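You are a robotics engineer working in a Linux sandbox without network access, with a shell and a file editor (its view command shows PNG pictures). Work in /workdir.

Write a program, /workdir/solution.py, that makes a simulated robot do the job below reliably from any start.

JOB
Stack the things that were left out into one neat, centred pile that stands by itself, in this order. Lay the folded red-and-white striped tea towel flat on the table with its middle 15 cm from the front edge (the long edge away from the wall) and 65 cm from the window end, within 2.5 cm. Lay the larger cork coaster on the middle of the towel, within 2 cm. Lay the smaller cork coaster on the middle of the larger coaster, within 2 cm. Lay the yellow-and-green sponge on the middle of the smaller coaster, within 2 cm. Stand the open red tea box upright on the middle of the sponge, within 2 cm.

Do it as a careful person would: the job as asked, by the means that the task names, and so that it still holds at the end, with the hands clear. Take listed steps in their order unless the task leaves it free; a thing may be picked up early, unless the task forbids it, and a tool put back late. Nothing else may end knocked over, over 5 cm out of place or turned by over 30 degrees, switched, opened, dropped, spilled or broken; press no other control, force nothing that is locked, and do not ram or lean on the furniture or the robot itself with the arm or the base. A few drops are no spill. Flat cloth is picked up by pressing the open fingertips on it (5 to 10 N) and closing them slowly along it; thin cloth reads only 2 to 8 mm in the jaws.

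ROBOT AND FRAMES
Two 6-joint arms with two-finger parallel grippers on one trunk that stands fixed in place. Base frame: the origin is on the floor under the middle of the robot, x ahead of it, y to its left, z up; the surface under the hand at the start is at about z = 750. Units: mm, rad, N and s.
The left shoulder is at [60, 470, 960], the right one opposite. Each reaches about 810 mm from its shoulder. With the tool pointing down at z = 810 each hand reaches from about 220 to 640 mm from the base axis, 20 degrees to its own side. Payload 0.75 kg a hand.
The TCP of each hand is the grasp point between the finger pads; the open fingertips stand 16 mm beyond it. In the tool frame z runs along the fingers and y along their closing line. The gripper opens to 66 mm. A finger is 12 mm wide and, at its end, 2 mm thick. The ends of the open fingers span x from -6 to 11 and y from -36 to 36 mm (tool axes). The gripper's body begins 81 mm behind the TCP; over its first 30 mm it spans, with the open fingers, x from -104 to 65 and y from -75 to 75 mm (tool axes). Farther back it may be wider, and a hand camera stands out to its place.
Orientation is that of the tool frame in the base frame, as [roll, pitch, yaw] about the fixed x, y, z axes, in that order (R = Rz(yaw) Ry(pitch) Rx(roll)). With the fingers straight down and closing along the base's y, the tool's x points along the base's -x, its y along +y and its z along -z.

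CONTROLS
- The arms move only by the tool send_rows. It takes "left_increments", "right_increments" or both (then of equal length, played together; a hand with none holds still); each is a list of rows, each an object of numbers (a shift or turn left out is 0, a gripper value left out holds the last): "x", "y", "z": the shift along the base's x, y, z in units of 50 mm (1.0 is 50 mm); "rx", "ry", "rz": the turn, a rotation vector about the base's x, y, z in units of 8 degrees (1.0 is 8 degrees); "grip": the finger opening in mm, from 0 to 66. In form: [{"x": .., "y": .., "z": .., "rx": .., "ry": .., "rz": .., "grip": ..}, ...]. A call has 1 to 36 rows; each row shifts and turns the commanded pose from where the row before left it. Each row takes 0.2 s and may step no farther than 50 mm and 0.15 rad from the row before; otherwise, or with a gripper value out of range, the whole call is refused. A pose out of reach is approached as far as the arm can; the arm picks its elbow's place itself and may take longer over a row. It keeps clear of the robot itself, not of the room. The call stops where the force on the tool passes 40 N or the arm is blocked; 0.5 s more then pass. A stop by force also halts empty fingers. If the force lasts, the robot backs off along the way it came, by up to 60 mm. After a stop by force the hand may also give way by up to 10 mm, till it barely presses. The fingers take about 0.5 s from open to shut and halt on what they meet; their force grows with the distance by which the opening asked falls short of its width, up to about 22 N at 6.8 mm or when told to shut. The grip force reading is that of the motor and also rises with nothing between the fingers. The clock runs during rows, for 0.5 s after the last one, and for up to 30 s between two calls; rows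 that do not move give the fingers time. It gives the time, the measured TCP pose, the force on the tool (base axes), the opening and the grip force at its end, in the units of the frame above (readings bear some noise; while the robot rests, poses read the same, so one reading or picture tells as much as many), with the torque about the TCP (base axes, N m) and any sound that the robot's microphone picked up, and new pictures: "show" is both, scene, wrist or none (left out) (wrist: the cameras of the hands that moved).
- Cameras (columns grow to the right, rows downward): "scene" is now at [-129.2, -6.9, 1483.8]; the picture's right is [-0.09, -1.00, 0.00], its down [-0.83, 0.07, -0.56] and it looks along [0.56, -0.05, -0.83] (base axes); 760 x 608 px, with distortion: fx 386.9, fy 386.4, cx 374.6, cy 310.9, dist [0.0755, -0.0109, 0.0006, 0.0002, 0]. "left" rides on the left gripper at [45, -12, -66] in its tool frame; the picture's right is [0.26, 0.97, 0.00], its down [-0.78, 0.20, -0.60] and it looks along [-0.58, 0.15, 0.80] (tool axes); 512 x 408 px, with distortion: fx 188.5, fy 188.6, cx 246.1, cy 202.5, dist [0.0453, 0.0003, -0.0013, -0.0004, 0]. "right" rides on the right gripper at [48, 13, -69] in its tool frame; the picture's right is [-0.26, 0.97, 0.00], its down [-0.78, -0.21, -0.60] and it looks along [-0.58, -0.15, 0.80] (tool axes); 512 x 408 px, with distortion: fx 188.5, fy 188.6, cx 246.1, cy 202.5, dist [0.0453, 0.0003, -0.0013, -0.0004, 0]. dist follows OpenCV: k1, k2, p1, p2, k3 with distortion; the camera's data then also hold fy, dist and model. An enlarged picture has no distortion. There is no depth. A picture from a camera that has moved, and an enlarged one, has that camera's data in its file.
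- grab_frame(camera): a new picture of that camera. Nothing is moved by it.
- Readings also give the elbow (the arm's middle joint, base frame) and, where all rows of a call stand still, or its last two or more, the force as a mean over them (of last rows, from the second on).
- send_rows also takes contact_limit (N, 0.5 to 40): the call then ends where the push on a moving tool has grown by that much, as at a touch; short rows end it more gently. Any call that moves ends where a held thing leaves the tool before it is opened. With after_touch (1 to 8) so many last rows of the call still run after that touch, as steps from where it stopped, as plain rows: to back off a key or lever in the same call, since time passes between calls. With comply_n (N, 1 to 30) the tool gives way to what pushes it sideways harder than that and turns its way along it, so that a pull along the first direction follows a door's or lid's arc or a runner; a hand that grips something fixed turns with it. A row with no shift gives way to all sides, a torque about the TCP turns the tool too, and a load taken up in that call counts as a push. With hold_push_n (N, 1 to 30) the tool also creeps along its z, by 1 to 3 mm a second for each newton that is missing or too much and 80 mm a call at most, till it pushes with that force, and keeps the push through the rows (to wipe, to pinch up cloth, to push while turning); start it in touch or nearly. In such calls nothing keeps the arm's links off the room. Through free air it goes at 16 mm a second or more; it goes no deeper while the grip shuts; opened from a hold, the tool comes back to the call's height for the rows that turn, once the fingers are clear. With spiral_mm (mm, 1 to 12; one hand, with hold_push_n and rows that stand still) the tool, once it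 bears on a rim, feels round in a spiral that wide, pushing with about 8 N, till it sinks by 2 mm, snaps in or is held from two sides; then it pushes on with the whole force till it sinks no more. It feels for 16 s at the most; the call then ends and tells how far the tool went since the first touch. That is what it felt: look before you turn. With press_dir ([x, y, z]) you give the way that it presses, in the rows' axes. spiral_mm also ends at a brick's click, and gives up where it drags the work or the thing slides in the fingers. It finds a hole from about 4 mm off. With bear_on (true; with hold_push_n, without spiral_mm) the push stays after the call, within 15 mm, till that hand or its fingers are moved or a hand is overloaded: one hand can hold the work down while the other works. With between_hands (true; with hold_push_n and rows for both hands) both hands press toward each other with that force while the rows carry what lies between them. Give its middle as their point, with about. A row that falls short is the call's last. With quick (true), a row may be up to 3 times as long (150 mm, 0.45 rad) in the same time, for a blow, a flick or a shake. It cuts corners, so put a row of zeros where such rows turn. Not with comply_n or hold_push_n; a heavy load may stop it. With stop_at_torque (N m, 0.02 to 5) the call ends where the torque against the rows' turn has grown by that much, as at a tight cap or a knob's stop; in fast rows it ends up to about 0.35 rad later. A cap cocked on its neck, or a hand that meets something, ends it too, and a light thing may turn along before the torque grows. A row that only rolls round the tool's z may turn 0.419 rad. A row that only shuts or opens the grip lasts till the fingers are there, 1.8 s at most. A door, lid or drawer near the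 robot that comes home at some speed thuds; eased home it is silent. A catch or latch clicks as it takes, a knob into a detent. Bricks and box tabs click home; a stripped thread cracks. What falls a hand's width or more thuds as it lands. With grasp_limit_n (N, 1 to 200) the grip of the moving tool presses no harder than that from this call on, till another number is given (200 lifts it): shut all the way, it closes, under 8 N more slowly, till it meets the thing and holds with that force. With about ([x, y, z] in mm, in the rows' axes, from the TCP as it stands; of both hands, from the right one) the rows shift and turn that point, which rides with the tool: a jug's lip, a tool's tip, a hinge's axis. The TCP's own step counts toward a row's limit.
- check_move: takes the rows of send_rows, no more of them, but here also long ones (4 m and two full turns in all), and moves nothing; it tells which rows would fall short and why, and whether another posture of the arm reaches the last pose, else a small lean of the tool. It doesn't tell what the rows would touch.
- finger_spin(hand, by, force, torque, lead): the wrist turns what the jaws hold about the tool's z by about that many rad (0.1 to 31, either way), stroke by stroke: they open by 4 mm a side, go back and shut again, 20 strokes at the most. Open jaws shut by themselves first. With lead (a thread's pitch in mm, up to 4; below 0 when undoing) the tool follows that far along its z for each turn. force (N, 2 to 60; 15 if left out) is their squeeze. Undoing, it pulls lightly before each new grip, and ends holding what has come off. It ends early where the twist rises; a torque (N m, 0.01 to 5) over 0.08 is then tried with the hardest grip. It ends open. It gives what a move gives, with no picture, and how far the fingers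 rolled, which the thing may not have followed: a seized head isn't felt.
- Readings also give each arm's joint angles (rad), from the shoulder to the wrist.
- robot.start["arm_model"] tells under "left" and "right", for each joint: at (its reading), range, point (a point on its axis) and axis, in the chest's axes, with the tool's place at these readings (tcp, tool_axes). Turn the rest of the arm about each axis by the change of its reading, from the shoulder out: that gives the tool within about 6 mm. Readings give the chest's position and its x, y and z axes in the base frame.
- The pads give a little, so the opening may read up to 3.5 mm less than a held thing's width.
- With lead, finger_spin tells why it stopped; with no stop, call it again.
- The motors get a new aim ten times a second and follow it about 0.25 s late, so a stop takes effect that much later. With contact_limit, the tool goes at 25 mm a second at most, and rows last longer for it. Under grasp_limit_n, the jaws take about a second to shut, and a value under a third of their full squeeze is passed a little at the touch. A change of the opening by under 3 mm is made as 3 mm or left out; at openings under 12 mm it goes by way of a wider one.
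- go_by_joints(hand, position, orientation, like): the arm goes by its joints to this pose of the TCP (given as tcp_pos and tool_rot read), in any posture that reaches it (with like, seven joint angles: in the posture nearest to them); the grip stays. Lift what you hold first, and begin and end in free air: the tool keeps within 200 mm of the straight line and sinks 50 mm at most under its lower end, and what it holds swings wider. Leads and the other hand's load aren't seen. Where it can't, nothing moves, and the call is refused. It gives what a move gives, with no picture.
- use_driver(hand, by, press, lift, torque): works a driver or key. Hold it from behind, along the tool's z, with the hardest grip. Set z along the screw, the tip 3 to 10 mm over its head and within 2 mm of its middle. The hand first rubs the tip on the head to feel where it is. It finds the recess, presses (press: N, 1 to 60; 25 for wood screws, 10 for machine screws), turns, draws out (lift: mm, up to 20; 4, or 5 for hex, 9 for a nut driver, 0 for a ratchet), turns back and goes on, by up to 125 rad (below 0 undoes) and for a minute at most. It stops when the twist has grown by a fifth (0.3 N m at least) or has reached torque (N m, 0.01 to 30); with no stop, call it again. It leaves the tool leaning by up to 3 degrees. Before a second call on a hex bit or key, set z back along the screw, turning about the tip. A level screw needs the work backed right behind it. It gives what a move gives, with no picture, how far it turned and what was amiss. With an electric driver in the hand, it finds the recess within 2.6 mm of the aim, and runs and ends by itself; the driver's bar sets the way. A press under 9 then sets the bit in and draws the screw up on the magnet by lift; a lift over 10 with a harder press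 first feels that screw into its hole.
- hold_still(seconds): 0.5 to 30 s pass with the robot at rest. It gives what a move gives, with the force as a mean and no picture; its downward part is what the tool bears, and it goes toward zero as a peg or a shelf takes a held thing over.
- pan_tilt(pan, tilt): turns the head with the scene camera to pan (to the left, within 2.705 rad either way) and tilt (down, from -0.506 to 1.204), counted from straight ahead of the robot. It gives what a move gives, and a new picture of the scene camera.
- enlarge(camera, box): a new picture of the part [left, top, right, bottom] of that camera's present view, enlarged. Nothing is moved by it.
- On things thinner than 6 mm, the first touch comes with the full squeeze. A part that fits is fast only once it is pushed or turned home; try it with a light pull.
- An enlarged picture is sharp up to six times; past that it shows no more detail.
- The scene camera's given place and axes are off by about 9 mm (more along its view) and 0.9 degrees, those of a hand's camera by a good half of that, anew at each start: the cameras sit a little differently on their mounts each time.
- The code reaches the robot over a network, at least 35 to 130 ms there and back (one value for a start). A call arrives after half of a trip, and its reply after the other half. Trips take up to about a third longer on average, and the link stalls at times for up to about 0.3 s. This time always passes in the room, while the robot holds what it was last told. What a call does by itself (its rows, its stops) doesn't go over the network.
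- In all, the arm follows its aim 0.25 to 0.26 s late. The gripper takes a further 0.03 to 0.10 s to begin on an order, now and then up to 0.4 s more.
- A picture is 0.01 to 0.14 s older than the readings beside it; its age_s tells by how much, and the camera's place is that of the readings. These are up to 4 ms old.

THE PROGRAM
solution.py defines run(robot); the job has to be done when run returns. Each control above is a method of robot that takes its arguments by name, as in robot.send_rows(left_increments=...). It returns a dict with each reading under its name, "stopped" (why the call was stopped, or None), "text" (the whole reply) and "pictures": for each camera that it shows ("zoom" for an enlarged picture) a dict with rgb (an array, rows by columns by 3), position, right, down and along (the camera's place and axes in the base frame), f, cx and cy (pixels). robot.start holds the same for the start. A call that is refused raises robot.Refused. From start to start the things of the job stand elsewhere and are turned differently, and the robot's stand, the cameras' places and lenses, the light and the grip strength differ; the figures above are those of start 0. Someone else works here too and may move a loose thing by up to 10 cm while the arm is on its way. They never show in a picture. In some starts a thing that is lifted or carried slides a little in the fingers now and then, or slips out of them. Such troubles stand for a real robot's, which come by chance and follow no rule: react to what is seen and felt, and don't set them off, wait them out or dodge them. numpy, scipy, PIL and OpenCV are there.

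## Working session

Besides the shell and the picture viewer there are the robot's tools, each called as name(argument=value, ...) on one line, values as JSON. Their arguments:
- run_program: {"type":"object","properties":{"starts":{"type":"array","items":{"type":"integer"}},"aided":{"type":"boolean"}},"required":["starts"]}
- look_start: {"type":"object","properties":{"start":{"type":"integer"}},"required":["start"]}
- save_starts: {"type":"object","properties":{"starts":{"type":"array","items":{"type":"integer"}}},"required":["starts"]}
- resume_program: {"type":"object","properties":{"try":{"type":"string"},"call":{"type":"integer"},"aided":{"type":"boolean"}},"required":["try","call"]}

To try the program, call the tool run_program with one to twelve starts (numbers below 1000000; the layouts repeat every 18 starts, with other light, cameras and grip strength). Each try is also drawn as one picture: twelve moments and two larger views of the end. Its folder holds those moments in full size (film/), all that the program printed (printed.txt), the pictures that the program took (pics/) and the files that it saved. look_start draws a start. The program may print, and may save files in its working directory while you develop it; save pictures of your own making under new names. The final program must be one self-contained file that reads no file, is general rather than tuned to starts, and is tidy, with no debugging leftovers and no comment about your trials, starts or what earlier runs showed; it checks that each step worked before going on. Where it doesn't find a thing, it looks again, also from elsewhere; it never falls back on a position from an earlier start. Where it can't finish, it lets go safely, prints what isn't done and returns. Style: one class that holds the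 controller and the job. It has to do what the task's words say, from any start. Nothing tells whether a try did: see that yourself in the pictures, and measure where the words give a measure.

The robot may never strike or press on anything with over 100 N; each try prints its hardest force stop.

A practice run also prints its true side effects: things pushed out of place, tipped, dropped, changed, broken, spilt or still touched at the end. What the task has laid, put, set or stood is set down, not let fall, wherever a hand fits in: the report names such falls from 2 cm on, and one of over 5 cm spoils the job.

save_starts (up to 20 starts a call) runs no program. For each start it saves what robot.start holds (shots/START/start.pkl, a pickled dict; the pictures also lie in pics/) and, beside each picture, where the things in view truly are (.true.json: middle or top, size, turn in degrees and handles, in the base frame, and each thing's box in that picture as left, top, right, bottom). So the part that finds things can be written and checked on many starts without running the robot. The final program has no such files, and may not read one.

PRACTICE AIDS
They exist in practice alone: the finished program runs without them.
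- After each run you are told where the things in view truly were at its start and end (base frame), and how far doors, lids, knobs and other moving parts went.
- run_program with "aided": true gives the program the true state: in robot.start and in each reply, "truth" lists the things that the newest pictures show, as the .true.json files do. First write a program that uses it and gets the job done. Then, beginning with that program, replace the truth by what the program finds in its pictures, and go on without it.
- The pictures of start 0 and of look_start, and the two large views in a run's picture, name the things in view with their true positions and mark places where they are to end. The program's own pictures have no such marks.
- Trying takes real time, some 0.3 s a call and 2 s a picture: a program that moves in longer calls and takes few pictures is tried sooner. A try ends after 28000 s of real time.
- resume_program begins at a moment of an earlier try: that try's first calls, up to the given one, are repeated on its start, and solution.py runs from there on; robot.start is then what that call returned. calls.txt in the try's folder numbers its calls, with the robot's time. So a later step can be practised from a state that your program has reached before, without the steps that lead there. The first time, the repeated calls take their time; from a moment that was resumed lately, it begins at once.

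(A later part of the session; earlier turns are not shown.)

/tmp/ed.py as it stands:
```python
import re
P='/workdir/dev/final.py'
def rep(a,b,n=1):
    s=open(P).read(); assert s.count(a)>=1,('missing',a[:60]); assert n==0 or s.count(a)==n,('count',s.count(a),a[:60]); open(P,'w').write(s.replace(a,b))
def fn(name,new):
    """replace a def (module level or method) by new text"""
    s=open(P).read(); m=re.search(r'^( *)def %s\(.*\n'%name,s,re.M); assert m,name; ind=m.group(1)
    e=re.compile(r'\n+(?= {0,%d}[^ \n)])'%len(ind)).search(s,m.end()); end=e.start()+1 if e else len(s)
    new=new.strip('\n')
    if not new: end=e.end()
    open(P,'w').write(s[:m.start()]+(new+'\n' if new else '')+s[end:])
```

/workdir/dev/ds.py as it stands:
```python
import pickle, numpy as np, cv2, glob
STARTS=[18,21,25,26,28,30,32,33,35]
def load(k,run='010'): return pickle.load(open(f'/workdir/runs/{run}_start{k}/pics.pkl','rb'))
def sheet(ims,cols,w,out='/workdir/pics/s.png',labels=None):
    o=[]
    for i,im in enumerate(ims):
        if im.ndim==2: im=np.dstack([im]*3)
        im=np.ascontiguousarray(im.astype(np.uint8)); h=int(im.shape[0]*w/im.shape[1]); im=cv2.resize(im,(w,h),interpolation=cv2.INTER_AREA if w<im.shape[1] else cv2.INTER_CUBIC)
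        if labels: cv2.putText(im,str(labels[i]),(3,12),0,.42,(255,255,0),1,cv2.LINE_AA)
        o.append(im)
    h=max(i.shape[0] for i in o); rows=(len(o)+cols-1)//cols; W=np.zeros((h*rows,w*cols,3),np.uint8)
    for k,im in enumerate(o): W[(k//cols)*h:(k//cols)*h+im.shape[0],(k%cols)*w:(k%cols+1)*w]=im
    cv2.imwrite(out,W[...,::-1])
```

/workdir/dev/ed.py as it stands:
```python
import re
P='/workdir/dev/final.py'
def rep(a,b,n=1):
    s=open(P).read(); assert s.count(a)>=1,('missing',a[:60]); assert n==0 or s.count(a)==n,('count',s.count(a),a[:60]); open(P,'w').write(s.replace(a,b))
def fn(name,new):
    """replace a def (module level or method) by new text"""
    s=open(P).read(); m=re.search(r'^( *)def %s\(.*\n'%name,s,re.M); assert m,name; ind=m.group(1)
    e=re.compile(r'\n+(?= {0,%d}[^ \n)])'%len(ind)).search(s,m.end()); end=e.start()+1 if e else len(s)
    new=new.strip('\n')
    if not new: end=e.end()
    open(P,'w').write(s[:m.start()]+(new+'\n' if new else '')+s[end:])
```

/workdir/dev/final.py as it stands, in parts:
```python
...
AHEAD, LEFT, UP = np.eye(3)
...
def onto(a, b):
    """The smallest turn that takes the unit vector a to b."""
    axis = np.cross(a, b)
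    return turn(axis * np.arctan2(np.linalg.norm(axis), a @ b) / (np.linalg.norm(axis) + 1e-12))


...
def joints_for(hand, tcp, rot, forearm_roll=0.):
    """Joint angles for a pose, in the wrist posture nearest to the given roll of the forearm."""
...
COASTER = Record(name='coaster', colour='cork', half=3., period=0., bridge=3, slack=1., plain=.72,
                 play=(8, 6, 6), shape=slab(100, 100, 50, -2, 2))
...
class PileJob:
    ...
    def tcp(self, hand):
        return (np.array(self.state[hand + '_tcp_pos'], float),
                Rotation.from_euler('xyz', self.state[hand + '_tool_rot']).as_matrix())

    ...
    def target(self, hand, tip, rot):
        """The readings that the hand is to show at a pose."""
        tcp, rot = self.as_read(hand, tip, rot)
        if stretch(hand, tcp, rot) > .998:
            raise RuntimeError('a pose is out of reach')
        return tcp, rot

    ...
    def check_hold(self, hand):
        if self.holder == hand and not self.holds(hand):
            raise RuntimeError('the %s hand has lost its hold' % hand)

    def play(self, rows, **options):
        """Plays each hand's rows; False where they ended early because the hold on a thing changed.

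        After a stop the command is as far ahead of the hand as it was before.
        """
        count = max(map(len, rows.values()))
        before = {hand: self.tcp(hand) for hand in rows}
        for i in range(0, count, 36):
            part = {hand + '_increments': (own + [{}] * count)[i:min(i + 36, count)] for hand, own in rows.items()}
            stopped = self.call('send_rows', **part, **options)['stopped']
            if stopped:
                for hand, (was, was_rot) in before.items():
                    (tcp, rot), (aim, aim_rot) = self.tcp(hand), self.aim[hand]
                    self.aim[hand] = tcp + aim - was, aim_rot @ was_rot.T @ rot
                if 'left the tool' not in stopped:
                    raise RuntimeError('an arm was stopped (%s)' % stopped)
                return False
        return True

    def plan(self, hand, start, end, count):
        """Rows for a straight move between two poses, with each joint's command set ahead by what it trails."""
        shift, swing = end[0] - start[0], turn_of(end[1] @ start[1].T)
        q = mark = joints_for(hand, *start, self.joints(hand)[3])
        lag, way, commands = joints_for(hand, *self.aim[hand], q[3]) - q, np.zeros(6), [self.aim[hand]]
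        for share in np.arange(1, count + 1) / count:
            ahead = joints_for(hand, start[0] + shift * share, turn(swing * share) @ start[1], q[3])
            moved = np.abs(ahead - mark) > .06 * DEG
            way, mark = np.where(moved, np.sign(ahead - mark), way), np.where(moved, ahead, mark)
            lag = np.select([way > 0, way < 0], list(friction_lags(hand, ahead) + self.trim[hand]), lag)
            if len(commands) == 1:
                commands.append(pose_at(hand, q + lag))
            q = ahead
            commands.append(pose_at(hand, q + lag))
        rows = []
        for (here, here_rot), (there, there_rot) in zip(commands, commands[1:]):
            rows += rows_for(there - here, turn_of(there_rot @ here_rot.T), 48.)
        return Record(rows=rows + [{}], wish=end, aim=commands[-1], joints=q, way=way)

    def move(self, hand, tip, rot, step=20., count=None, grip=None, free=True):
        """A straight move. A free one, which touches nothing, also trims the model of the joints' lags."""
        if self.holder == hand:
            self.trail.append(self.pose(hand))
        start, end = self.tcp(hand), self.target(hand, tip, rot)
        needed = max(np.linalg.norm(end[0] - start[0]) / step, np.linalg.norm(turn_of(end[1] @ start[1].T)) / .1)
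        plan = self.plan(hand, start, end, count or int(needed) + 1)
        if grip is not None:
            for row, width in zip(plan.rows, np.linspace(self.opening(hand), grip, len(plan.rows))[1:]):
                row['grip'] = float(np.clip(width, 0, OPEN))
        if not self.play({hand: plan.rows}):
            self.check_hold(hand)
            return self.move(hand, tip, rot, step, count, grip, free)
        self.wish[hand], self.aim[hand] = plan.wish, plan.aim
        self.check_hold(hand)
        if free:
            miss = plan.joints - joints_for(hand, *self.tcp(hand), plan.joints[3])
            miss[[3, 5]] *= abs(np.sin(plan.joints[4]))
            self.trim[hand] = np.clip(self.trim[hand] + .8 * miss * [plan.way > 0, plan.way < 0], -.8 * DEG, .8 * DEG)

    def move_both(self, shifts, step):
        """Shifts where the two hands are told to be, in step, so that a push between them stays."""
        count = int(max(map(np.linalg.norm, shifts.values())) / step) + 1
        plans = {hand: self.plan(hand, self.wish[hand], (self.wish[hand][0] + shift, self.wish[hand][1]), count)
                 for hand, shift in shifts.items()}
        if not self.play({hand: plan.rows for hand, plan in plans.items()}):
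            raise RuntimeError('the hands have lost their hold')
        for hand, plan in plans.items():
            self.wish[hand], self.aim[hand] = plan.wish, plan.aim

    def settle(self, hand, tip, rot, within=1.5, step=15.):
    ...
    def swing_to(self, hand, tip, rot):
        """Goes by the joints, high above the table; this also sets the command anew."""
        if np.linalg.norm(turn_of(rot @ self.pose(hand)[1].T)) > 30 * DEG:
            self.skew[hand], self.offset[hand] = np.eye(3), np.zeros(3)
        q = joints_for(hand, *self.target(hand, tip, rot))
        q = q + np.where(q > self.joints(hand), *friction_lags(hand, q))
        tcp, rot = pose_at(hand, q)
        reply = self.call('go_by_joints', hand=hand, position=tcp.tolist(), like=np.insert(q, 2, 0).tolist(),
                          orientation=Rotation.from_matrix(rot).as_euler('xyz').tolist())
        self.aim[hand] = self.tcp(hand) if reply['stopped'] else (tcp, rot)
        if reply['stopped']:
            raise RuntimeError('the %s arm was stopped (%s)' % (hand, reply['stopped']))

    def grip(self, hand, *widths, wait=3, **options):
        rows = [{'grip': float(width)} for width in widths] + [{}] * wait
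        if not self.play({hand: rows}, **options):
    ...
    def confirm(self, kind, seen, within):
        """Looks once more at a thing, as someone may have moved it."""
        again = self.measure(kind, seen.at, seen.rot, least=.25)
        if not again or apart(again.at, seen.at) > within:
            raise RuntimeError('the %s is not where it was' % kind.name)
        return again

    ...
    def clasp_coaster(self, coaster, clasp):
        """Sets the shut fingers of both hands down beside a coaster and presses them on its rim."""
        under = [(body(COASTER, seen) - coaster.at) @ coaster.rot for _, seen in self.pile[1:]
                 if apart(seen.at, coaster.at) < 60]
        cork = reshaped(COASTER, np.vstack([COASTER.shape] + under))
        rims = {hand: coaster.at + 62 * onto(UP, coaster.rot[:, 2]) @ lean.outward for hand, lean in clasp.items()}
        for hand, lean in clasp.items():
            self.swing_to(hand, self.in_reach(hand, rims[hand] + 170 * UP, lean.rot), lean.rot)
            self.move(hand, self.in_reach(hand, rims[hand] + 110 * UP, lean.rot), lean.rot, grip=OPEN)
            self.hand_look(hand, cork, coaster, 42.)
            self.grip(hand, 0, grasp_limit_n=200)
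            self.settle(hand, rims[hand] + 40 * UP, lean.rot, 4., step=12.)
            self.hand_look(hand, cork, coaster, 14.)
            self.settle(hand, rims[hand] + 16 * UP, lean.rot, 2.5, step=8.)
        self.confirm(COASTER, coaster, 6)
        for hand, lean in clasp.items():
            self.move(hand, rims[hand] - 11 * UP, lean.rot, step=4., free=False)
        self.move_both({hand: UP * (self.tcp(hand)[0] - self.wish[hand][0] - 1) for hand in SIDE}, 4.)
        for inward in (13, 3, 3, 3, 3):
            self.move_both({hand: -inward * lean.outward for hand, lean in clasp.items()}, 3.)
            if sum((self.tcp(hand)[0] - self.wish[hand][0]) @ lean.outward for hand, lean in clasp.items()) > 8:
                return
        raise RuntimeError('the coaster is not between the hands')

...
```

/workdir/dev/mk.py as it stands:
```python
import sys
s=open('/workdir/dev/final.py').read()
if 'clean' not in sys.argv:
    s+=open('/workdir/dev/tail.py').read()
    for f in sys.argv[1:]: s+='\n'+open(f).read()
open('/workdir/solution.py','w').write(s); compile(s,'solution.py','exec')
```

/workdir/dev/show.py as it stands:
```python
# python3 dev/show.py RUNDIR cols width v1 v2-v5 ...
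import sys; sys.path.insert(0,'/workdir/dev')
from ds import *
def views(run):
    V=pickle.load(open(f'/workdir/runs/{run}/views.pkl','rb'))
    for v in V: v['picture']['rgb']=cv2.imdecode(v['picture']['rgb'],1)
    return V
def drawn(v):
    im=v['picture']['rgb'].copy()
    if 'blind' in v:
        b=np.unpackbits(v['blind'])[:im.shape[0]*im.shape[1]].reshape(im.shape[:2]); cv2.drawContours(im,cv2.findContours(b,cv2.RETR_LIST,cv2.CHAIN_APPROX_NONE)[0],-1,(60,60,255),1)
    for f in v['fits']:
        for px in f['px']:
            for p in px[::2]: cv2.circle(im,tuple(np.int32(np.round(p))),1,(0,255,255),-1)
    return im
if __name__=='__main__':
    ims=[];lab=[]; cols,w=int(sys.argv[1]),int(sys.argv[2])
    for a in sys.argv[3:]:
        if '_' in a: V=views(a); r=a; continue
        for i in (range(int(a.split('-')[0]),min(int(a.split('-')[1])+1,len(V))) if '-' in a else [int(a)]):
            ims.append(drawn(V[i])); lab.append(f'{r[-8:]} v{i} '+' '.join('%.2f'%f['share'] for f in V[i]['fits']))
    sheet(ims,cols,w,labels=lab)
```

run_program(starts=[69,71,72,73,81,82])

```text
start 69: the program ran to its end; ended at 221 s after 153 calls; force stops 0; side effects: none; picture: runs/029_start69/film.png
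truly, at the start (base frame, mm): folded tea towel middle [378.0, 381.0, 758.0], turned 174.0 degrees; table top [680.0, 150.0, 750.0], turned -90.0 degrees; coaster middle [600.0, -100.0, 848.0], turned -90.0 degrees; coaster middle [650.0, 70.0, 853.0], turned -90.0 degrees; sponge middle [558.0, 227.0, 766.0]; tea box middle [349.0, -275.0, 789.0], turned -90.0 degrees; mug middle [610.0, -82.0, 797.0], turned 90.0 degrees; milk jug middle [668.0, 70.0, 800.0], turned 0.0 degrees
truly, at the end (base frame, mm): folded tea towel middle [449.0, 51.0, 758.0], turned 179.0 degrees; table top [680.0, 150.0, 750.0], turned -90.0 degrees; coaster middle [447.0, 56.0, 769.0], turned -80.0 degrees; coaster middle [452.0, 52.0, 775.0], turned -95.0 degrees; sponge middle [448.0, 51.0, 794.0]; tea box middle [449.0, 52.0, 849.0], turned -96.0 degrees; window handle middle [296.0, -699.0, 1287.0], turned to 0.0 degrees (shut 0.0, open 90.0); mug middle [620.0, 445.0, 797.0], turned 110.0 degrees; tall glass middle [640.0, 550.0, 825.0], turned -90.0 degrees
truly, parts that move: window handle turns from 0 (shut) to 90 (open) degrees: 0 at the start, 0 to 0 on the way, 0 at the end
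The pile stands.

start 71: the program ran to its end; ended at 205 s after 147 calls; force stops 0; side effects: none; picture: runs/029_start71/film.png
truly, at the start (base frame, mm): folded tea towel middle [373.0, 235.0, 758.0], turned -69.0 degrees; table top [630.0, 150.0, 750.0], turned -90.0 degrees; coaster middle [550.0, -100.0, 848.0], turned -90.0 degrees; coaster middle [600.0, 70.0, 853.0], turned -90.0 degrees; sponge middle [617.0, 277.0, 766.0]; tea box middle [280.0, -247.0, 789.0], turned -90.0 degrees; mug middle [560.0, -82.0, 797.0], turned 90.0 degrees; milk jug middle [618.0, 70.0, 800.0], turned 0.0 degrees; blue ice cream ball middle [613.0, -220.0, 779.0], turned -10.0 degrees; green ice cream ball middle [631.0, -188.0, 779.0], turned -50.0 degrees; blue ice cream ball middle [630.0, -208.0, 767.0], turned 110.0 degrees; green ice cream ball middle [668.0, -188.0, 779.0], turned -90.0 degrees; small bowl middle [650.0, -220.0, 773.0], turned -90.0 degrees; green ice cream ball middle [650.0, -220.0, 767.0], turned -90.0 degrees; green ice cream ball middle [649.0, -245.0, 767.0], turned -50.0 degrees; green ice cream ball middle [671.0, -208.0, 767.0], turned 30.0 degrees
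truly, at the end (base frame, mm): folded tea towel middle [399.0, 51.0, 758.0], turned -77.0 degrees; table top [630.0, 150.0, 750.0], turned -90.0 degrees; coaster middle [396.0, 54.0, 769.0], turned -80.0 degrees; coaster middle [399.0, 51.0, 775.0], turned -92.0 degrees; sponge middle [403.0, 49.0, 794.0]; tea box middle [406.0, 51.0, 849.0], turned -94.0 degrees; mug middle [570.0, 445.0, 797.0], turned 110.0 degrees; paper straw middle [545.0, 680.0, 858.0], turned 145.0 degrees; tall glass middle [590.0, 550.0, 825.0], turned -90.0 degrees; cocoa biscuit middle [605.0, -459.0, 761.0], turned -90.0 degrees; pint glass middle [569.0, 661.0, 825.0], turned -90.0 degrees; paper straw middle [592.0, 682.0, 858.0], turned 48.0 degrees; cocoa biscuit middle [605.0, -511.0, 761.0], turned -86.0 degrees; side plate middle [625.0, -485.0, 760.0], turned -90.0 degrees; cocoa biscuit middle [645.0, -459.0, 761.0], turned -94.0 degrees
The pile stands.

start 72: the program ran to its end; ended at 233 s after 166 calls; force stops 0; side effects: none; picture: runs/029_start72/film.png
truly, at the start (base frame, mm): folded tea towel middle [289.0, 324.0, 758.0], turned 66.0 degrees; table top [580.0, 150.0, 750.0], turned -90.0 degrees; coaster middle [500.0, -100.0, 848.0], turned -90.0 degrees; coaster middle [550.0, 70.0, 853.0], turned -90.0 degrees; sponge middle [575.0, 260.0, 766.0]; tea box middle [395.0, -156.0, 789.0], turned -90.0 degrees; mug middle [520.0, 445.0, 797.0], turned 110.0 degrees; opened yoghurt bottle middle [665.0, 350.0, 799.0], turned 80.0 degrees; milk jug middle [568.0, 70.0, 800.0], turned 0.0 degrees; mug middle [510.0, -82.0, 797.0], turned 90.0 degrees; tall glass middle [540.0, 550.0, 825.0], turned -90.0 degrees; round glass middle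 [660.0, 480.0, 796.0], turned -90.0 degrees; paper straw middle [523.0, 631.0, 858.0], turned -84.0 degrees; crumpled foil lid middle [701.0, 282.0, 753.0], turned -38.0 degrees; paper straw middle [535.0, 635.0, 858.0], turned -50.0 degrees; paper straw middle [547.0, 648.0, 858.0], turned -26.0 degrees
truly, at the end (base frame, mm): folded tea towel middle [353.0, 48.0, 758.0], turned 85.0 degrees; table top [580.0, 150.0, 750.0], turned -90.0 degrees; coaster middle [348.0, 49.0, 769.0], turned -76.0 degrees; coaster middle [351.0, 45.0, 775.0], turned -88.0 degrees; sponge middle [356.0, 41.0, 794.0]; tea box middle [358.0, 42.0, 849.0], turned -95.0 degrees; mug middle [520.0, 445.0, 797.0], turned 110.0 degrees; paper straw middle [523.0, 631.0, 858.0], turned -84.0 degrees; paper straw middle [535.0, 635.0, 858.0], turned -50.0 degrees; tall glass middle [540.0, 550.0, 825.0], turned -90.0 degrees; paper straw middle [550.0, 657.0, 858.0], turned -14.0 degrees; cocoa biscuit middle [555.0, -459.0, 761.0], turned -90.0 degrees; paper straw middle [548.0, 671.0, 858.0], turned 15.0 degrees; paper straw middle [542.0, 682.0, 858.0], turned 48.0 degrees; pint glass middle [520.0, 661.0, 825.0], turned -90.0 degrees; cocoa biscuit middle [555.0, -511.0, 761.0], turned -86.0 degrees
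The pile stands.

start 73: the program ran to its end; ended at 204 s after 149 calls; force stops 0; side effects: none; picture: runs/029_start73/film.png
truly, at the start (base frame, mm): folded tea towel middle [327.0, 249.0, 758.0], turned -161.0 degrees; table top [630.0, 150.0, 750.0], turned -90.0 degrees; coaster middle [550.0, -100.0, 848.0], turned -90.0 degrees; coaster middle [600.0, 70.0, 853.0], turned -90.0 degrees; sponge middle [517.0, 289.0, 766.0]; tea box middle [394.0, -282.0, 789.0], turned -90.0 degrees; mug middle [570.0, 445.0, 797.0], turned 110.0 degrees; mug middle [560.0, -82.0, 797.0], turned 90.0 degrees; milk jug middle [618.0, 70.0, 800.0], turned 0.0 degrees
truly, at the end (base frame, mm): folded tea towel middle [398.0, 50.0, 758.0], turned -170.0 degrees; table top [630.0, 150.0, 750.0], turned -90.0 degrees; coaster middle [397.0, 52.0, 769.0], turned -80.0 degrees; coaster middle [397.0, 49.0, 775.0], turned -94.0 degrees; sponge middle [397.0, 47.0, 794.0]; tea box middle [400.0, 46.0, 849.0], turned -94.0 degrees; mug middle [570.0, 445.0, 797.0], turned 110.0 degrees; paper straw middle [573.0, 631.0, 858.0], turned -84.0 degrees; paper straw middle [585.0, 635.0, 858.0], turned -50.0 degrees; paper straw middle [545.0, 680.0, 858.0], turned 145.0 degrees; tall glass middle [590.0, 550.0, 825.0], turned -90.0 degrees; paper straw middle [552.0, 686.0, 858.0], turned 134.0 degrees; paper straw middle [593.0, 641.0, 858.0], turned -37.0 degrees; cocoa biscuit middle [605.0, -459.0, 761.0], turned -90.0 degrees; pint glass middle [570.0, 661.0, 825.0], turned -90.0 degrees; cocoa biscuit middle [605.0, -511.0, 761.0], turned -86.0 degrees
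truly, parts that move: window handle turns from 0 (shut) to 90 (open) degrees: 0 at the start, 0 to 0 on the way, 0 at the end
The pile stands.

start 81: the program ran to its end; ended at 245 s after 164 calls; force stops 0; side effects: none; picture: runs/029_start81/film.png
truly, at the start (base frame, mm): folded tea towel middle [412.0, 314.0, 758.0], turned -76.0 degrees; table top [680.0, 150.0, 750.0], turned -90.0 degrees; coaster middle [600.0, -100.0, 848.0], turned -90.0 degrees; coaster middle [650.0, 70.0, 853.0], turned -90.0 degrees; sponge middle [581.0, 247.0, 766.0]; tea box middle [335.0, -327.0, 789.0], turned -90.0 degrees; mug middle [610.0, -82.0, 797.0], turned 90.0 degrees; milk jug middle [668.0, 70.0, 800.0], turned 0.0 degrees; blue ice cream ball middle [663.0, -220.0, 779.0], turned -10.0 degrees; green ice cream ball middle [681.0, -188.0, 779.0], turned -50.0 degrees; small bowl middle [700.0, -220.0, 773.0], turned -90.0 degrees; green ice cream ball middle [700.0, -220.0, 767.0], turned -90.0 degrees; green ice cream ball middle [718.0, -188.0, 779.0], turned -90.0 degrees; green ice cream ball middle [699.0, -245.0, 767.0], turned -50.0 degrees
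truly, at the end (base frame, mm): folded tea towel middle [447.0, 45.0, 758.0], turned -90.0 degrees; table top [680.0, 150.0, 750.0], turned -90.0 degrees; coaster middle [442.0, 45.0, 769.0], turned -78.0 degrees; coaster middle [444.0, 42.0, 775.0], turned -92.0 degrees; sponge middle [448.0, 38.0, 794.0]; tea box middle [449.0, 40.0, 849.0], turned -97.0 degrees; mug middle [620.0, 445.0, 797.0], turned 110.0 degrees; tall glass middle [640.0, 550.0, 825.0], turned -90.0 degrees
Looking again, as the tea box is not where it was.
The pile stands.

start 82: the program ran to its end; ended at 241 s after 202 calls; force stops 0; side effects: coaster was dropped, not set down; coaster was let fall 10 cm into its place; picture: runs/029_start82/film.png
truly, at the start (base frame, mm): folded tea towel middle [402.0, 191.0, 758.0], turned 7.0 degrees; table top [680.0, 150.0, 750.0], turned -90.0 degrees; coaster middle [600.0, -100.0, 848.0], turned -90.0 degrees; coaster middle [650.0, 70.0, 853.0], turned -90.0 degrees; sponge middle [647.0, 310.0, 766.0]; tea box middle [454.0, -124.0, 789.0], turned -90.0 degrees; mug middle [610.0, -82.0, 797.0], turned 90.0 degrees
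truly, at the end (base frame, mm): folded tea towel middle [453.0, 52.0, 758.0], turned 1.0 degrees; table top [680.0, 150.0, 750.0], turned -90.0 degrees; coaster middle [449.0, 56.0, 770.0], turned -78.0 degrees; coaster middle [459.0, 38.0, 776.0], turned -92.0 degrees; sponge middle [647.0, 310.0, 766.0]; tea box middle [454.0, -124.0, 789.0], turned -90.0 degrees; mug middle [620.0, 445.0, 797.0], turned 110.0 degrees; tall glass middle [640.0, 550.0, 825.0], turned -90.0 degrees
truly, parts that move: window handle turns from 0 (shut) to 90 (open) degrees: 0 at the start, 0 to 0 on the way, 0 at the end
Looking again, as the left hand has lost its hold.
Looking again, as the coaster is not where it was.
Looking again, as the coaster is not where it was.
Looking again, as the coaster is not where it was.
Looking again, as the coaster is not where it was.
Not done, as the coaster does not come to its place.
Not in its place: coaster.
Not in its place: sponge.
Not in its place: tea box.
```

```bash
cd /workdir; n=$(grep -n 'lost its hold' runs/029_start82/log.txt | head -1 | cut -d: -f1); sed -n "$((n-6)),$((n+30))p" runs/029_start82/log.txt | cut -c1-180; echo; for s in 69 71 72 73; do grep -B1 '== release_sponge' runs/029_start$s/log.txt | head -1 | cut -c1-100; done
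```

```text
 #63 move l [607.8 119.8 854.3] [-0.2 1.3 -0.3] F [-12. 9. 6.] op 66.1 0.1 [30 43 92 -33 -29 111]
 v28 look coaster off [-10.3 -24.7 -4.6] skew [-0.9 1.7 0. ] sup 0.89 sh 0.89 mount 0.68 [-1.9 -0.4 2.1]
 #65 move l [619.2 106. 851.6] [-0. -0.5 -0.5] F [-13. 9. 6.] op 66.1 0.0 [30 46 87 -34 -28 113]
 #66 grip l [619.6 104.1 853.4] F [-10. 6. 5.] op 6.7 26.5 [30 46 87 -34 -28 114]
 #67 move l [619.5 104.7 899.5] [-0.1 0.6 -3.9] F [11. -6. -10.] op 4.9 26.5 [30 40 87 -42 -23 122]
 STOP stopped in row 10 (left hand): the held thing left the tool; the commanded | 
!! move RuntimeError('the left hand has lost its hold')
== let_go
 #69 move l [395. 124.9 887.2] [0. 2.6 -27.6] F [8. -9. -10.] op 0.0 19.7 [48 16 133 -2 -34 90]
 #70 move l [395.1 123.5 923.6] [0.1 -1.4 -26.4] F [0. 0. -13.] op 0.0 20.5 [48 10 131 -5 -24 93]
 #71 swing_to l [320.7 429.7 1055.1] [0.7 -0.3 0.1] F [2. -2. -8.] op 0.0 20.6 [9 -18 106 0 91 9]
 v29 measure tea towel exp [447.8 61.4 758.5] <[448.8 60.1 758.6] yaw 1 tilt 0.8 sup 0.82 sh 0.82> 
 v31 measure coaster exp [626.2 -450.5 805.4] None 
 v32 measure coaster exp [626.2 -450.5 805.4] None 
 v33 measure coaster exp [181.2 -379.4 838.7] None 
 v34 measure coaster exp [181.2 -379.4 838.7] None 
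 v35 measure coaster exp [445.4 62.1 775.9] <[455. 44. 775.9] yaw -0 tilt 0.0 sup 0.98 sh 0.52> 
== lay_coaster <[455. 44. 775.9] yaw -0 tilt 0.0 sup 0.98 sh 0.52>
== lay_fallen_coaster <[455. 44. 775.9] yaw -0 tilt 0.0 sup 0.98 sh 0.52>
 v36 measure coaster exp [455. 44. 775.9] <[454.8 44.1 776.1] yaw -0 tilt 0.2 sup 0.95 sh 0.50> 
 v38 measure tea box exp [451.7 -118.4 788.9] <[450.7 -118.3 789. ] yaw 90 tilt 0.1 sup 0.98 sh 0.98> 
== clasp_coaster <[454.8 44.1 776.1] yaw -0 tilt 0.2 sup 0.95 sh 0.50> l out [0.7 0.7] z [-12.9 -40.1 -90.7] w 12 r out [-0.7 -0.7] z [40.1 12.9 -90.7] w 12
 #82 swing_to l [499.4 87.6 947.2] [0.8 -0.3 1. ] F [-22. 14. -5.] op 0.0 19.3 [32 45 42 24 86 -15]
 #83 move l [499.6 88.4 886. ] [0.9 0.4 -0.1] F [0. 0. 5.] op 65.8 0.1 [32 46 51 25 77 -20]
 v39 look coaster off [1.5 -4.8 -8.6] skew [-1.1 0.9 -0. ] sup 1.00 sh 0.82 mount 0.68 [-1.9 -0.4 2.1]
 #85 grip l [497.3 93.6 893.1] F [-9. 6. 2.] op 0.0 20.9 [32 46 52 25 77 -20]
 #86 move l [499.1 88.5 816.6] [0.4 0.6 0.4] F [2. -0. 4.] op 0.0 20.7 [33 52 56 25 67 -23]
 v40 look coaster off [-0.9 -6.9 -7.6] skew [-1. 1.1 -0. ] sup 0.99 sh 0.69 mount 0.68 [-1.9 -0.4 2.1]
 #88 move l [497.9 89.3 792.8] [-0.8 1.3 0.6] F [4. -2. 6.] op 0.0 21.6 [33 53 58 25 64 -25]
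 #89 swing_to r [410. 0. 945.5] [-1. -0.2 -0.4] F [-12. -20. -3.] op 66.1 0.0 [59 34 63 -18 66 106]
 #90 move r [410.7 -0.3 885.8] [-0.3 -0.6 -0.2] F [4. 6. 6.] op 66.1 0.1 [59 36 70 -19 56 110]
 v41 look coaster off [11.1 -16.5 -5.5] skew [1.3 -3.1 0. ] sup 0.99 sh 0.99 mount 0.70 [-7.2 -0.7 10.2]
 #92 grip r [400.4 15.8 890. ] F [0. 0. 5.] op 0.0 19.2 [59 37 70 -19 56 110]
 #93 move r [411.2 0.2 813.8] [0.2 -0.1 -2.2] F [0. 2. 5.] op 0.0 19.2 [56 43 73 -18 49 109]
 v42 look coaster off [10.9 -17.9 -5. ] skew [1.1 -2.6 0. ] sup 0.95 sh 0.65 mount 0.70 [-7.2 -0.7 10.2]
 #95 move r [412.6 -0.2 793. ] [1.6 -0.5 1. ] F [3. 4. 6.] op 0.0 18.8 [56 44 75 -20 45 111]
 v43 measure coaster exp [454.8 44.1 776.1] None 

 #114 move l [456.4 81.8 792.7] [-0.2 -0.5 4.3] F [3. -4. 4.] op 34.2 3.4 [37 57 49 21 79 -109]
 #111 move l [421.2 74. 790.4] [0.9 -0.6 1.6] F [-19. 13. 5.] op 37.8 2.9 [38 47 69 27 67 -110]
 #126 move l [381.5 65.6 795. ] [1.2 -0.8 4.6] F [2. -2. 5.] op 38.1 2.9 [41 41 80 30 61 -113]
 #110 move l [416.5 82.3 787.5] [-1.2 1.1 -1. ] F [-6. 5. 5.] op 37.5 2.8 [39 47 69 26 66 -105]
```

```bash
cd /workdir/dev; cat > /tmp/e.py <<'EOF'
import sys; sys.path.insert(0,'/workdir/dev')
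from ed import *
rep('''        After a stop the command is as far ahead of the hand as it was before.
''','''        After a stop the command keeps its lead on the hand.
''')
rep('''        before = {hand: self.tcp(hand) for hand in rows}
''','')
rep('''                for hand, (was, was_rot) in before.items():
                    (tcp, rot), (aim, aim_rot) = self.tcp(hand), self.aim[hand]
                    self.aim[hand] = tcp + aim - was, aim_rot @ was_rot.T @ rot
''','''                for hand in rows:
                    (tcp, rot), (wish, wish_rot), (aim, aim_rot) = self.tcp(hand), self.wish[hand], self.aim[hand]
                    self.wish[hand], self.aim[hand] = (tcp, rot), (tcp + aim - wish, aim_rot @ wish_rot.T @ rot)
''')
rep('''        return Record(rows=rows + [{}], wish=end, aim=commands[-1], joints=q, way=way)
''','''        self.wish[hand], self.aim[hand] = end, commands[-1]
        return Record(rows=rows + [{}], joints=q, way=way)
''')
rep('''        self.wish[hand], self.aim[hand] = plan.wish, plan.aim
        self.check_hold(hand)
''','''        self.check_hold(hand)
''')
rep('''        plans = {hand: self.plan(hand, self.wish[hand], (self.wish[hand][0] + shift, self.wish[hand][1]), count)
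                 for hand, shift in shifts.items()}
        if not self.play({hand: plan.rows for hand, plan in plans.items()}):
            raise RuntimeError('the hands have lost their hold')
        for hand, plan in plans.items():
            self.wish[hand], self.aim[hand] = plan.wish, plan.aim
''','''        rows = {hand: self.plan(hand, self.wish[hand], (self.wish[hand][0] + shift, self.wish[hand][1]), count).rows
                for hand, shift in shifts.items()}
        if not self.play(rows):
            raise RuntimeError('the hands have lost their hold')
''')
rep('''        q = joints_for(hand, *self.target(hand, tip, rot))
''','''        wish = self.target(hand, tip, rot)
        q = joints_for(hand, *wish)
''')
rep('''        self.aim[hand] = self.tcp(hand) if reply['stopped'] else (tcp, rot)
        if reply['stopped']:
            raise RuntimeError('the %s arm was stopped (%s)' % (hand, reply['stopped']))
''','''        if reply['stopped']:
            self.wish[hand] = self.aim[hand] = self.tcp(hand)
            raise RuntimeError('the %s arm was stopped (%s)' % (hand, reply['stopped']))
        self.wish[hand], self.aim[hand] = wish, (tcp, rot)
''')
rep('''        self.confirm(COASTER, coaster, 6)
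        for hand, lean in clasp.items():
            self.move(hand, rims[hand] - 11 * UP, lean.rot, step=4., free=False)
''','''        for hand, lean in clasp.items():
            self.move(hand, rims[hand] - (7 if under else 11) * UP, lean.rot, step=4., free=False)
''')
EOF
python3 /tmp/e.py && cd /workdir && python3 dev/mk.py
```

```text
(no output)
```

run_program(starts=[82,74,75,76])

```text
start 82: the program ran to its end; ended at 222 s after 157 calls; force stops 0; side effects: none; picture: runs/030_start82/film.png
truly, at the start (base frame, mm): folded tea towel middle [402.0, 191.0, 758.0], turned 7.0 degrees; table top [680.0, 150.0, 750.0], turned -90.0 degrees; coaster middle [600.0, -100.0, 848.0], turned -90.0 degrees; coaster middle [650.0, 70.0, 853.0], turned -90.0 degrees; sponge middle [647.0, 310.0, 766.0]; tea box middle [454.0, -124.0, 789.0], turned -90.0 degrees; mug middle [610.0, -82.0, 797.0], turned 90.0 degrees
truly, at the end (base frame, mm): folded tea towel middle [453.0, 51.0, 758.0], turned 2.0 degrees; table top [680.0, 150.0, 750.0], turned -90.0 degrees; coaster middle [452.0, 55.0, 769.0], turned -76.0 degrees; coaster middle [459.0, 54.0, 775.0], turned -92.0 degrees; sponge middle [457.0, 52.0, 794.0]; tea box middle [454.0, 53.0, 849.0], turned -93.0 degrees; mug middle [620.0, 445.0, 797.0], turned 110.0 degrees; paper straw middle [595.0, 680.0, 858.0], turned 145.0 degrees; tall glass middle [640.0, 550.0, 825.0], turned -90.0 degrees
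truly, parts that move: window handle turns from 0 (shut) to 90 (open) degrees: 0 at the start, 0 to 0 on the way, 0 at the end; syrup pump slides from 0 (shut) to 13 (open) mm: -0 at the start, -0 to -0 on the way, -0 at the end; cold key of the frother slides from 0 (shut) to 2 (open) mm: -0 at the start, -0 to -0 on the way, -0 at the end; kitchen scale tare button slides from 0 (shut) to 2 (open) mm: -0 at the start, -0 to -0 on the way, -0 at the end
Looking again, as the right hand has lost its hold.
The pile stands.

start 74: the program ran to its end; ended at 221 s after 155 calls; force stops 0; side effects: none; picture: runs/030_start74/film.png
truly, at the start (base frame, mm): folded tea towel middle [328.0, 298.0, 758.0], turned -69.0 degrees; table top [630.0, 150.0, 750.0], turned -90.0 degrees; coaster middle [550.0, -100.0, 848.0], turned -90.0 degrees; coaster middle [600.0, 70.0, 853.0], turned -90.0 degrees; sponge middle [554.0, 256.0, 766.0]; tea box middle [405.0, -192.0, 789.0], turned -90.0 degrees; mug middle [560.0, -82.0, 797.0], turned 90.0 degrees; milk jug middle [618.0, 70.0, 800.0], turned 0.0 degrees
truly, at the end (base frame, mm): folded tea towel middle [402.0, 53.0, 758.0], turned -88.0 degrees; table top [630.0, 150.0, 750.0], turned -90.0 degrees; coaster middle [398.0, 55.0, 769.0], turned -79.0 degrees; coaster middle [400.0, 53.0, 775.0], turned -92.0 degrees; sponge middle [400.0, 48.0, 794.0]; tea box middle [406.0, 54.0, 849.0], turned -93.0 degrees; mug middle [570.0, 445.0, 797.0], turned 110.0 degrees; tall glass middle [590.0, 550.0, 825.0], turned -90.0 degrees; cocoa biscuit middle [605.0, -459.0, 761.0], turned -90.0 degrees; paper straw middle [598.0, 671.0, 858.0], turned 15.0 degrees; pint glass middle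 [569.0, 661.0, 825.0], turned -90.0 degrees; cocoa biscuit middle [605.0, -511.0, 761.0], turned -86.0 degrees; paper straw middle [592.0, 682.0, 858.0], turned 48.0 degrees; side plate middle [625.0, -485.0, 760.0], turned -90.0 degrees; cocoa biscuit middle [645.0, -459.0, 761.0], turned -94.0 degrees
The pile stands.

start 75: the program ran to its end; ended at 75 s after 103 calls; force stops 0; side effects: mat was dropped, not set down; coaster was let fall 7 cm into its place; picture: runs/030_start75/film.png
truly, at the start (base frame, mm): folded tea towel middle [375.0, 234.0, 758.0], turned -168.0 degrees; table top [630.0, 150.0, 750.0], turned -90.0 degrees; coaster middle [550.0, -100.0, 848.0], turned -90.0 degrees; coaster middle [600.0, 70.0, 853.0], turned -90.0 degrees; sponge middle [616.0, 193.0, 766.0]; tea box middle [370.0, -247.0, 789.0], turned -90.0 degrees; mug middle [560.0, -82.0, 797.0], turned 90.0 degrees; milk jug middle [618.0, 70.0, 800.0], turned 0.0 degrees
truly, at the end (base frame, mm): folded tea towel middle [398.0, 47.0, 758.0], turned -180.0 degrees; table top [630.0, 150.0, 750.0], turned -90.0 degrees; coaster middle [521.0, -69.0, 799.0], turned -115.0 degrees; coaster middle [600.0, 70.0, 853.0], turned -90.0 degrees; sponge middle [616.0, 193.0, 766.0]; tea box middle [370.0, -247.0, 789.0], turned -90.0 degrees; mug middle [570.0, 445.0, 797.0], turned 110.0 degrees; tall glass middle [590.0, 550.0, 825.0], turned -90.0 degrees; cocoa biscuit middle [605.0, -459.0, 761.0], turned -90.0 degrees; pint glass middle [570.0, 661.0, 825.0], turned -90.0 degrees; cocoa biscuit middle [605.0, -511.0, 761.0], turned -86.0 degrees; side plate middle [625.0, -485.0, 760.0], turned -90.0 degrees
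Looking again, as the left hand has lost its hold.
Looking again, as the hands have no room at the coaster.
Looking again, as the hands have no room at the coaster.
Looking again, as the hands have no room at the coaster.
Looking again, as the hands have no room at the coaster.
Not done, as the coaster does not come to its place.
Not in its place: coaster.
Not in its place: coaster.
Not in its place: sponge.
Not in its place: tea box.

start 76: the program ran to its end; ended at 246 s after 174 calls; force stops 0; side effects: none; picture: runs/030_start76/film.png
truly, at the start (base frame, mm): folded tea towel middle [378.0, 308.0, 758.0], turned 117.0 degrees; table top [630.0, 150.0, 750.0], turned -90.0 degrees; coaster middle [550.0, -100.0, 848.0], turned -90.0 degrees; coaster middle [600.0, 70.0, 853.0], turned -90.0 degrees; sponge middle [609.0, 296.0, 766.0]; tea box middle [466.0, -229.0, 789.0], turned -90.0 degrees; mug middle [560.0, -82.0, 797.0], turned 90.0 degrees; milk jug middle [618.0, 70.0, 800.0], turned 0.0 degrees; blue ice cream ball middle [613.0, -220.0, 779.0], turned -10.0 degrees; mug middle [570.0, 445.0, 797.0], turned 110.0 degrees; green ice cream ball middle [631.0, -188.0, 779.0], turned -50.0 degrees; blue ice cream ball middle [630.0, -208.0, 767.0], turned 110.0 degrees; green ice cream ball middle [628.0, -233.0, 767.0], turned 150.0 degrees; small bowl middle [650.0, -220.0, 773.0], turned -90.0 degrees; green ice cream ball middle [668.0, -188.0, 779.0], turned -90.0 degrees; green ice cream ball middle [650.0, -220.0, 767.0], turned -90.0 degrees
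truly, at the end (base frame, mm): folded tea towel middle [399.0, 46.0, 758.0], turned 94.0 degrees; table top [630.0, 150.0, 750.0], turned -90.0 degrees; coaster middle [399.0, 52.0, 769.0], turned -56.0 degrees; coaster middle [403.0, 54.0, 775.0], turned -93.0 degrees; sponge middle [406.0, 52.0, 794.0]; tea box middle [409.0, 45.0, 849.0], turned -96.0 degrees; window handle middle [246.0, -699.0, 1287.0], turned to 0.0 degrees (shut 0.0, open 90.0); mug middle [570.0, 445.0, 797.0], turned 110.0 degrees; tall glass middle [590.0, 550.0, 825.0], turned -90.0 degrees; cocoa biscuit middle [605.0, -459.0, 761.0], turned -90.0 degrees; pint glass middle [569.0, 661.0, 825.0], turned -90.0 degrees; paper straw middle [598.0, 671.0, 858.0], turned 15.0 degrees; cocoa biscuit middle [605.0, -511.0, 761.0], turned -86.0 degrees; paper straw middle [592.0, 682.0, 858.0], turned 48.0 degrees; side plate middle [625.0, -485.0, 760.0], turned -90.0 degrees; cocoa biscuit middle [645.0, -459.0, 761.0], turned -94.0 degrees
truly, parts that move: window handle turns from 0 (shut) to 90 (open) degrees: 0 at the start, 0 to 0 on the way, 0 at the end; syrup pump slides from 0 (shut) to 13 (open) mm: -0 at the start, -0 to -0 on the way, -0 at the end
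Looking again, as the left hand has lost its hold.
The pile stands.
```

```bash
cd /workdir; for s in 82 75 76; do echo == $s; n=$(grep -n 'lost its hold' runs/030_start$s/log.txt | head -1 | cut -d: -f1); sed -n "$((n-5)),$((n+3))p" runs/030_start$s/log.txt | cut -c1-150; done; grep 'measure coaster.*tilt [1-9][0-9]\|lay_fallen\|clasp_coaster' runs/030_start7[56]/log.txt | cut -c1-200 | sed -n '1,4p;16,22p'
```

```text
== 82
 #124 move r [424.2 -118.7 844.6] [1. 0.4 -1.6] F [5. 3. 6.] op 42.3 0.1 [34 28 94 31 49 -76]
 v50 measure tea box exp [451.2 -119.1 789.1] <[450.9 -118.8 789.2] yaw 90 tilt 0.1 sup 0.99 sh 0.76> 
 #126 move r [422.4 -118.4 806.6] [-0.7 0.7 0.4] F [6. 2. 5.] op 42.3 0.0 [34 32 95 34 44 -80]
 #127 grip r [422. -119.1 804.4] F [2. 0. 6.] op 5.2 11.6 [34 32 96 34 43 -80]
 STOP stopped in row 9 (right hand): the held thing left the tool; the commanded | 
!! move RuntimeError('the right hand has lost its hold')
== let_go
 #129 move r [419.8 -140.8 911. ] [-1. -0.5 -12.9] F [10. 8. -5.] op 0.0 19.4 [31 20 92 28 58 -72]
 #130 move r [416. -142.9 932.8] [-3.8 -2. -17.2] F [-4. -1. -9.] op 0.0 19.5 [32 19 90 26 63 -69]
== 75
 v19 look coaster off [-16.1 -4.7 -4.4] skew [-2.3 6.7 0. ] sup 0.87 sh 0.87 mount 0.68 [-4.3 2. 5.1]
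 #39 move l [522. -75.3 850.4] [-0.9 0.1 -0. ] F [-10. 13. 7.] op 66.0 0.0 [47 52 76 -38 -23 114]
 #40 grip l [522.1 -77.3 851.7] F [-2. 4. 6.] op 6.4 22.1 [47 52 76 -37 -23 113]
 #41 move l [520.9 -76.1 900.6] [-1.3 1.2 -1.1] F [7. -9. -10.] op 5.1 22.4 [47 46 77 -47 -19 123]
 STOP stopped in row 6 (left hand): the held thing left the tool; the commanded p | 
!! move RuntimeError('the left hand has lost its hold')
== let_go
 #43 move l [411.8 37.3 910. ] [1.5 -0.1 -6.1] F [5. -9. -10.] op 0.0 17.8 [52 21 120 -2 -31 84]
 #44 move l [415.9 38.2 945.8] [4.2 0.8 -4.2] F [1. 1. -10.] op 0.0 17.5 [52 16 119 -2 -23 84]
== 76
 v19 look coaster off [-5.4 0.8 -8.3] skew [-0.9 1.7 0. ] sup 0.88 sh 0.88 mount 0.67 [5.1 -1.6 6.4]
 #39 move l [532.7 -66. 847.8] [-1.3 -0.3 -2. ] F [-12. 15. 6.] op 66.0 0.0 [44 53 74 -49 -23 128]
 #40 move l [534. -66.8 851.6] [0. -1. 1.8] F [2. -2. -7.] op 66.0 0.0 [44 53 74 -48 -23 128]
 #41 move l [533.7 -64.5 848.8] [-0.3 1.2 -1. ] F [1. -4. 4.] op 66.0 0.0 [43 53 74 -48 -23 127]
 #42 grip l [531.8 -63.9 846.4] F [-3. 3. 4.] op 0.0 25.3 [43 53 74 -49 -23 129]
!! pinch_coaster RuntimeError('the left hand has lost its hold')
== let_go
 #43 move l [513.2 -26.6 863.7] [0.9 -0. 1.5] F [13. -14. -9.] op 0.0 25.2 [42 45 88 -44 -28 122]
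 #44 move l [513.7 -27.2 950.9] [0.5 -0.6 0.9] F [-0. 0. -9.] op 0.0 25.3 [42 35 87 -63 -21 142]
runs/030_start75/log.txt: v30 measure coaster exp [483.3 -68.9 830.3] <[515.9 -83.7 800.2] yaw 11 tilt 27.0 sup 0.91 sh 0.91> 
runs/030_start75/log.txt:== lay_fallen_coaster <[515.9 -83.7 800.2] yaw 11 tilt 27.0 sup 0.91 sh 0.91>
runs/030_start75/log.txt: v31 measure coaster exp [515.9 -83.7 800.2] <[516. -83.7 800. ] yaw 11 tilt 27.0 sup 0.92 sh 0.92> 
runs/030_start75/log.txt:!! lay_fallen_coaster RuntimeError('the hands have no room at the coaster')
runs/030_start75/log.txt:!! lay_fallen_coaster RuntimeError('the hands have no room at the coaster')
runs/030_start76/log.txt: v29 measure coaster exp [404.6 45.1 878.3] <[410.3 47.3 875.3] yaw -150 tilt 21.3 sup 0.99 sh 0.83> 
runs/030_start76/log.txt: v30 measure coaster exp [402.7 45. 803. ] <[404.6 44.8 801.3] yaw -151 tilt 23.9 sup 0.99 sh 0.84> 
runs/030_start76/log.txt: v39 measure coaster exp [403. 46.8 885.3] <[404.3 46.2 885.2] yaw -140 tilt 21.5 sup 1.00 sh 0.73> 
runs/030_start76/log.txt: v40 measure coaster exp [402.8 48.7 809.5] <[403.3 48. 809.3] yaw -139 tilt 23.9 sup 0.99 sh 0.46> 
```

```bash
cd /workdir
sed -n '/== lay_coaster/,/== lower/p' runs/030_start76/log.txt | grep -v '#' | cut -c1-150 | head -20; python3 dev/show.py 3 420 030_start76 17-19 26-28; cat dev/x5.py
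```

```text
== lay_coaster <[553.3 -102.5 849.3] yaw 2 tilt 0.1 sup 0.99 sh 0.99>
== pinch_coaster <[553.3 -102.5 849.3] yaw 2 tilt 0.1 sup 0.99 sh 0.99>
 v17 look coaster off [-5.3 1.1 -9.2] skew [-0.7 1.2 -0. ] sup 0.99 sh 0.99 mount 0.67 [5.1 -1.6 6.4]
 v18 look coaster off [-5.6 0.7 -8.6] skew [-0.8 1.6 0. ] sup 0.98 sh 0.98 mount 0.67 [5.1 -1.6 6.4]
 v19 look coaster off [-5.4 0.8 -8.3] skew [-0.9 1.7 0. ] sup 0.88 sh 0.88 mount 0.67 [5.1 -1.6 6.4]
!! pinch_coaster RuntimeError('the left hand has lost its hold')
== let_go
 v20 measure tea towel exp [402.9 44.2 758.2] <[403.1 44.3 758. ] yaw 4 tilt 0.4 sup 0.99 sh 0.99> 
 v21 measure coaster exp [402.9 44.2 769.7] None 
 v22 measure tea towel exp [402.9 44.2 758.2] <[403.1 44.3 758. ] yaw 4 tilt 0.4 sup 0.99 sh 0.99> 
 v24 measure coaster exp [573.5 -83.3 838.1] <[559. -82.5 849.3] yaw 1 tilt 0.1 sup 0.93 sh 0.93> 
 v25 measure coaster exp [617.1 70.2 843.4] <[606.6 67.8 850.8] yaw 0 tilt 0.1 sup 1.00 sh 1.00> 
== lay_coaster <[559. -82.5 849.3] yaw 1 tilt 0.1 sup 0.93 sh 0.93>
== pinch_coaster <[559. -82.5 849.3] yaw 1 tilt 0.1 sup 0.93 sh 0.93>
 v26 look coaster off [-5.8 0.6 -8.1] skew [-1.3 1.2 0. ] sup 0.99 sh 0.99 mount 0.67 [5.1 -1.6 6.4]
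 v27 look coaster off [-5.7 0.2 -8.9] skew [-0.9 1.5 0. ] sup 0.96 sh 0.96 mount 0.67 [5.1 -1.6 6.4]
 v28 look coaster off [-5.5 0.2 -8.7] skew [-0.8 1.7 0. ] sup 0.87 sh 0.87 mount 0.67 [5.1 -1.6 6.4]
== lower left coaster
== lay_coaster <[606.6 67.7 850.8] yaw -0 tilt 0.1 sup 1.00 sh 1.00>
== pinch_coaster <[606.6 67.7 850.8] yaw -0 tilt 0.1 sup 1.00 sh 1.00>
def resume(job, layers=1):
    job.let_go(); job.grip('left', OPEN); job.calibrate()
    towel = job.find(TOWEL); job.goal = at_height(towel.at, TABLE); job.pile = [(TOWEL, towel)]
    x0 = towel.at[0] - 150
    job.stands = [np.array([x0 + 300, towel.at[1] - 148, 848.]), np.array([x0 + 350, towel.at[1] + 22, 853.])]
def EXPERIMENT(job):
    resume(job)
    c = job.measure(COASTER, job.top() + [70, 0, 3], None, 60., 8., (10, 10), least=.5)
    job.clasp_coaster(c, job.best_clasp(c))
    job.let_go()
    print(_brief(job.on_pile(COASTER)), job.top())
```

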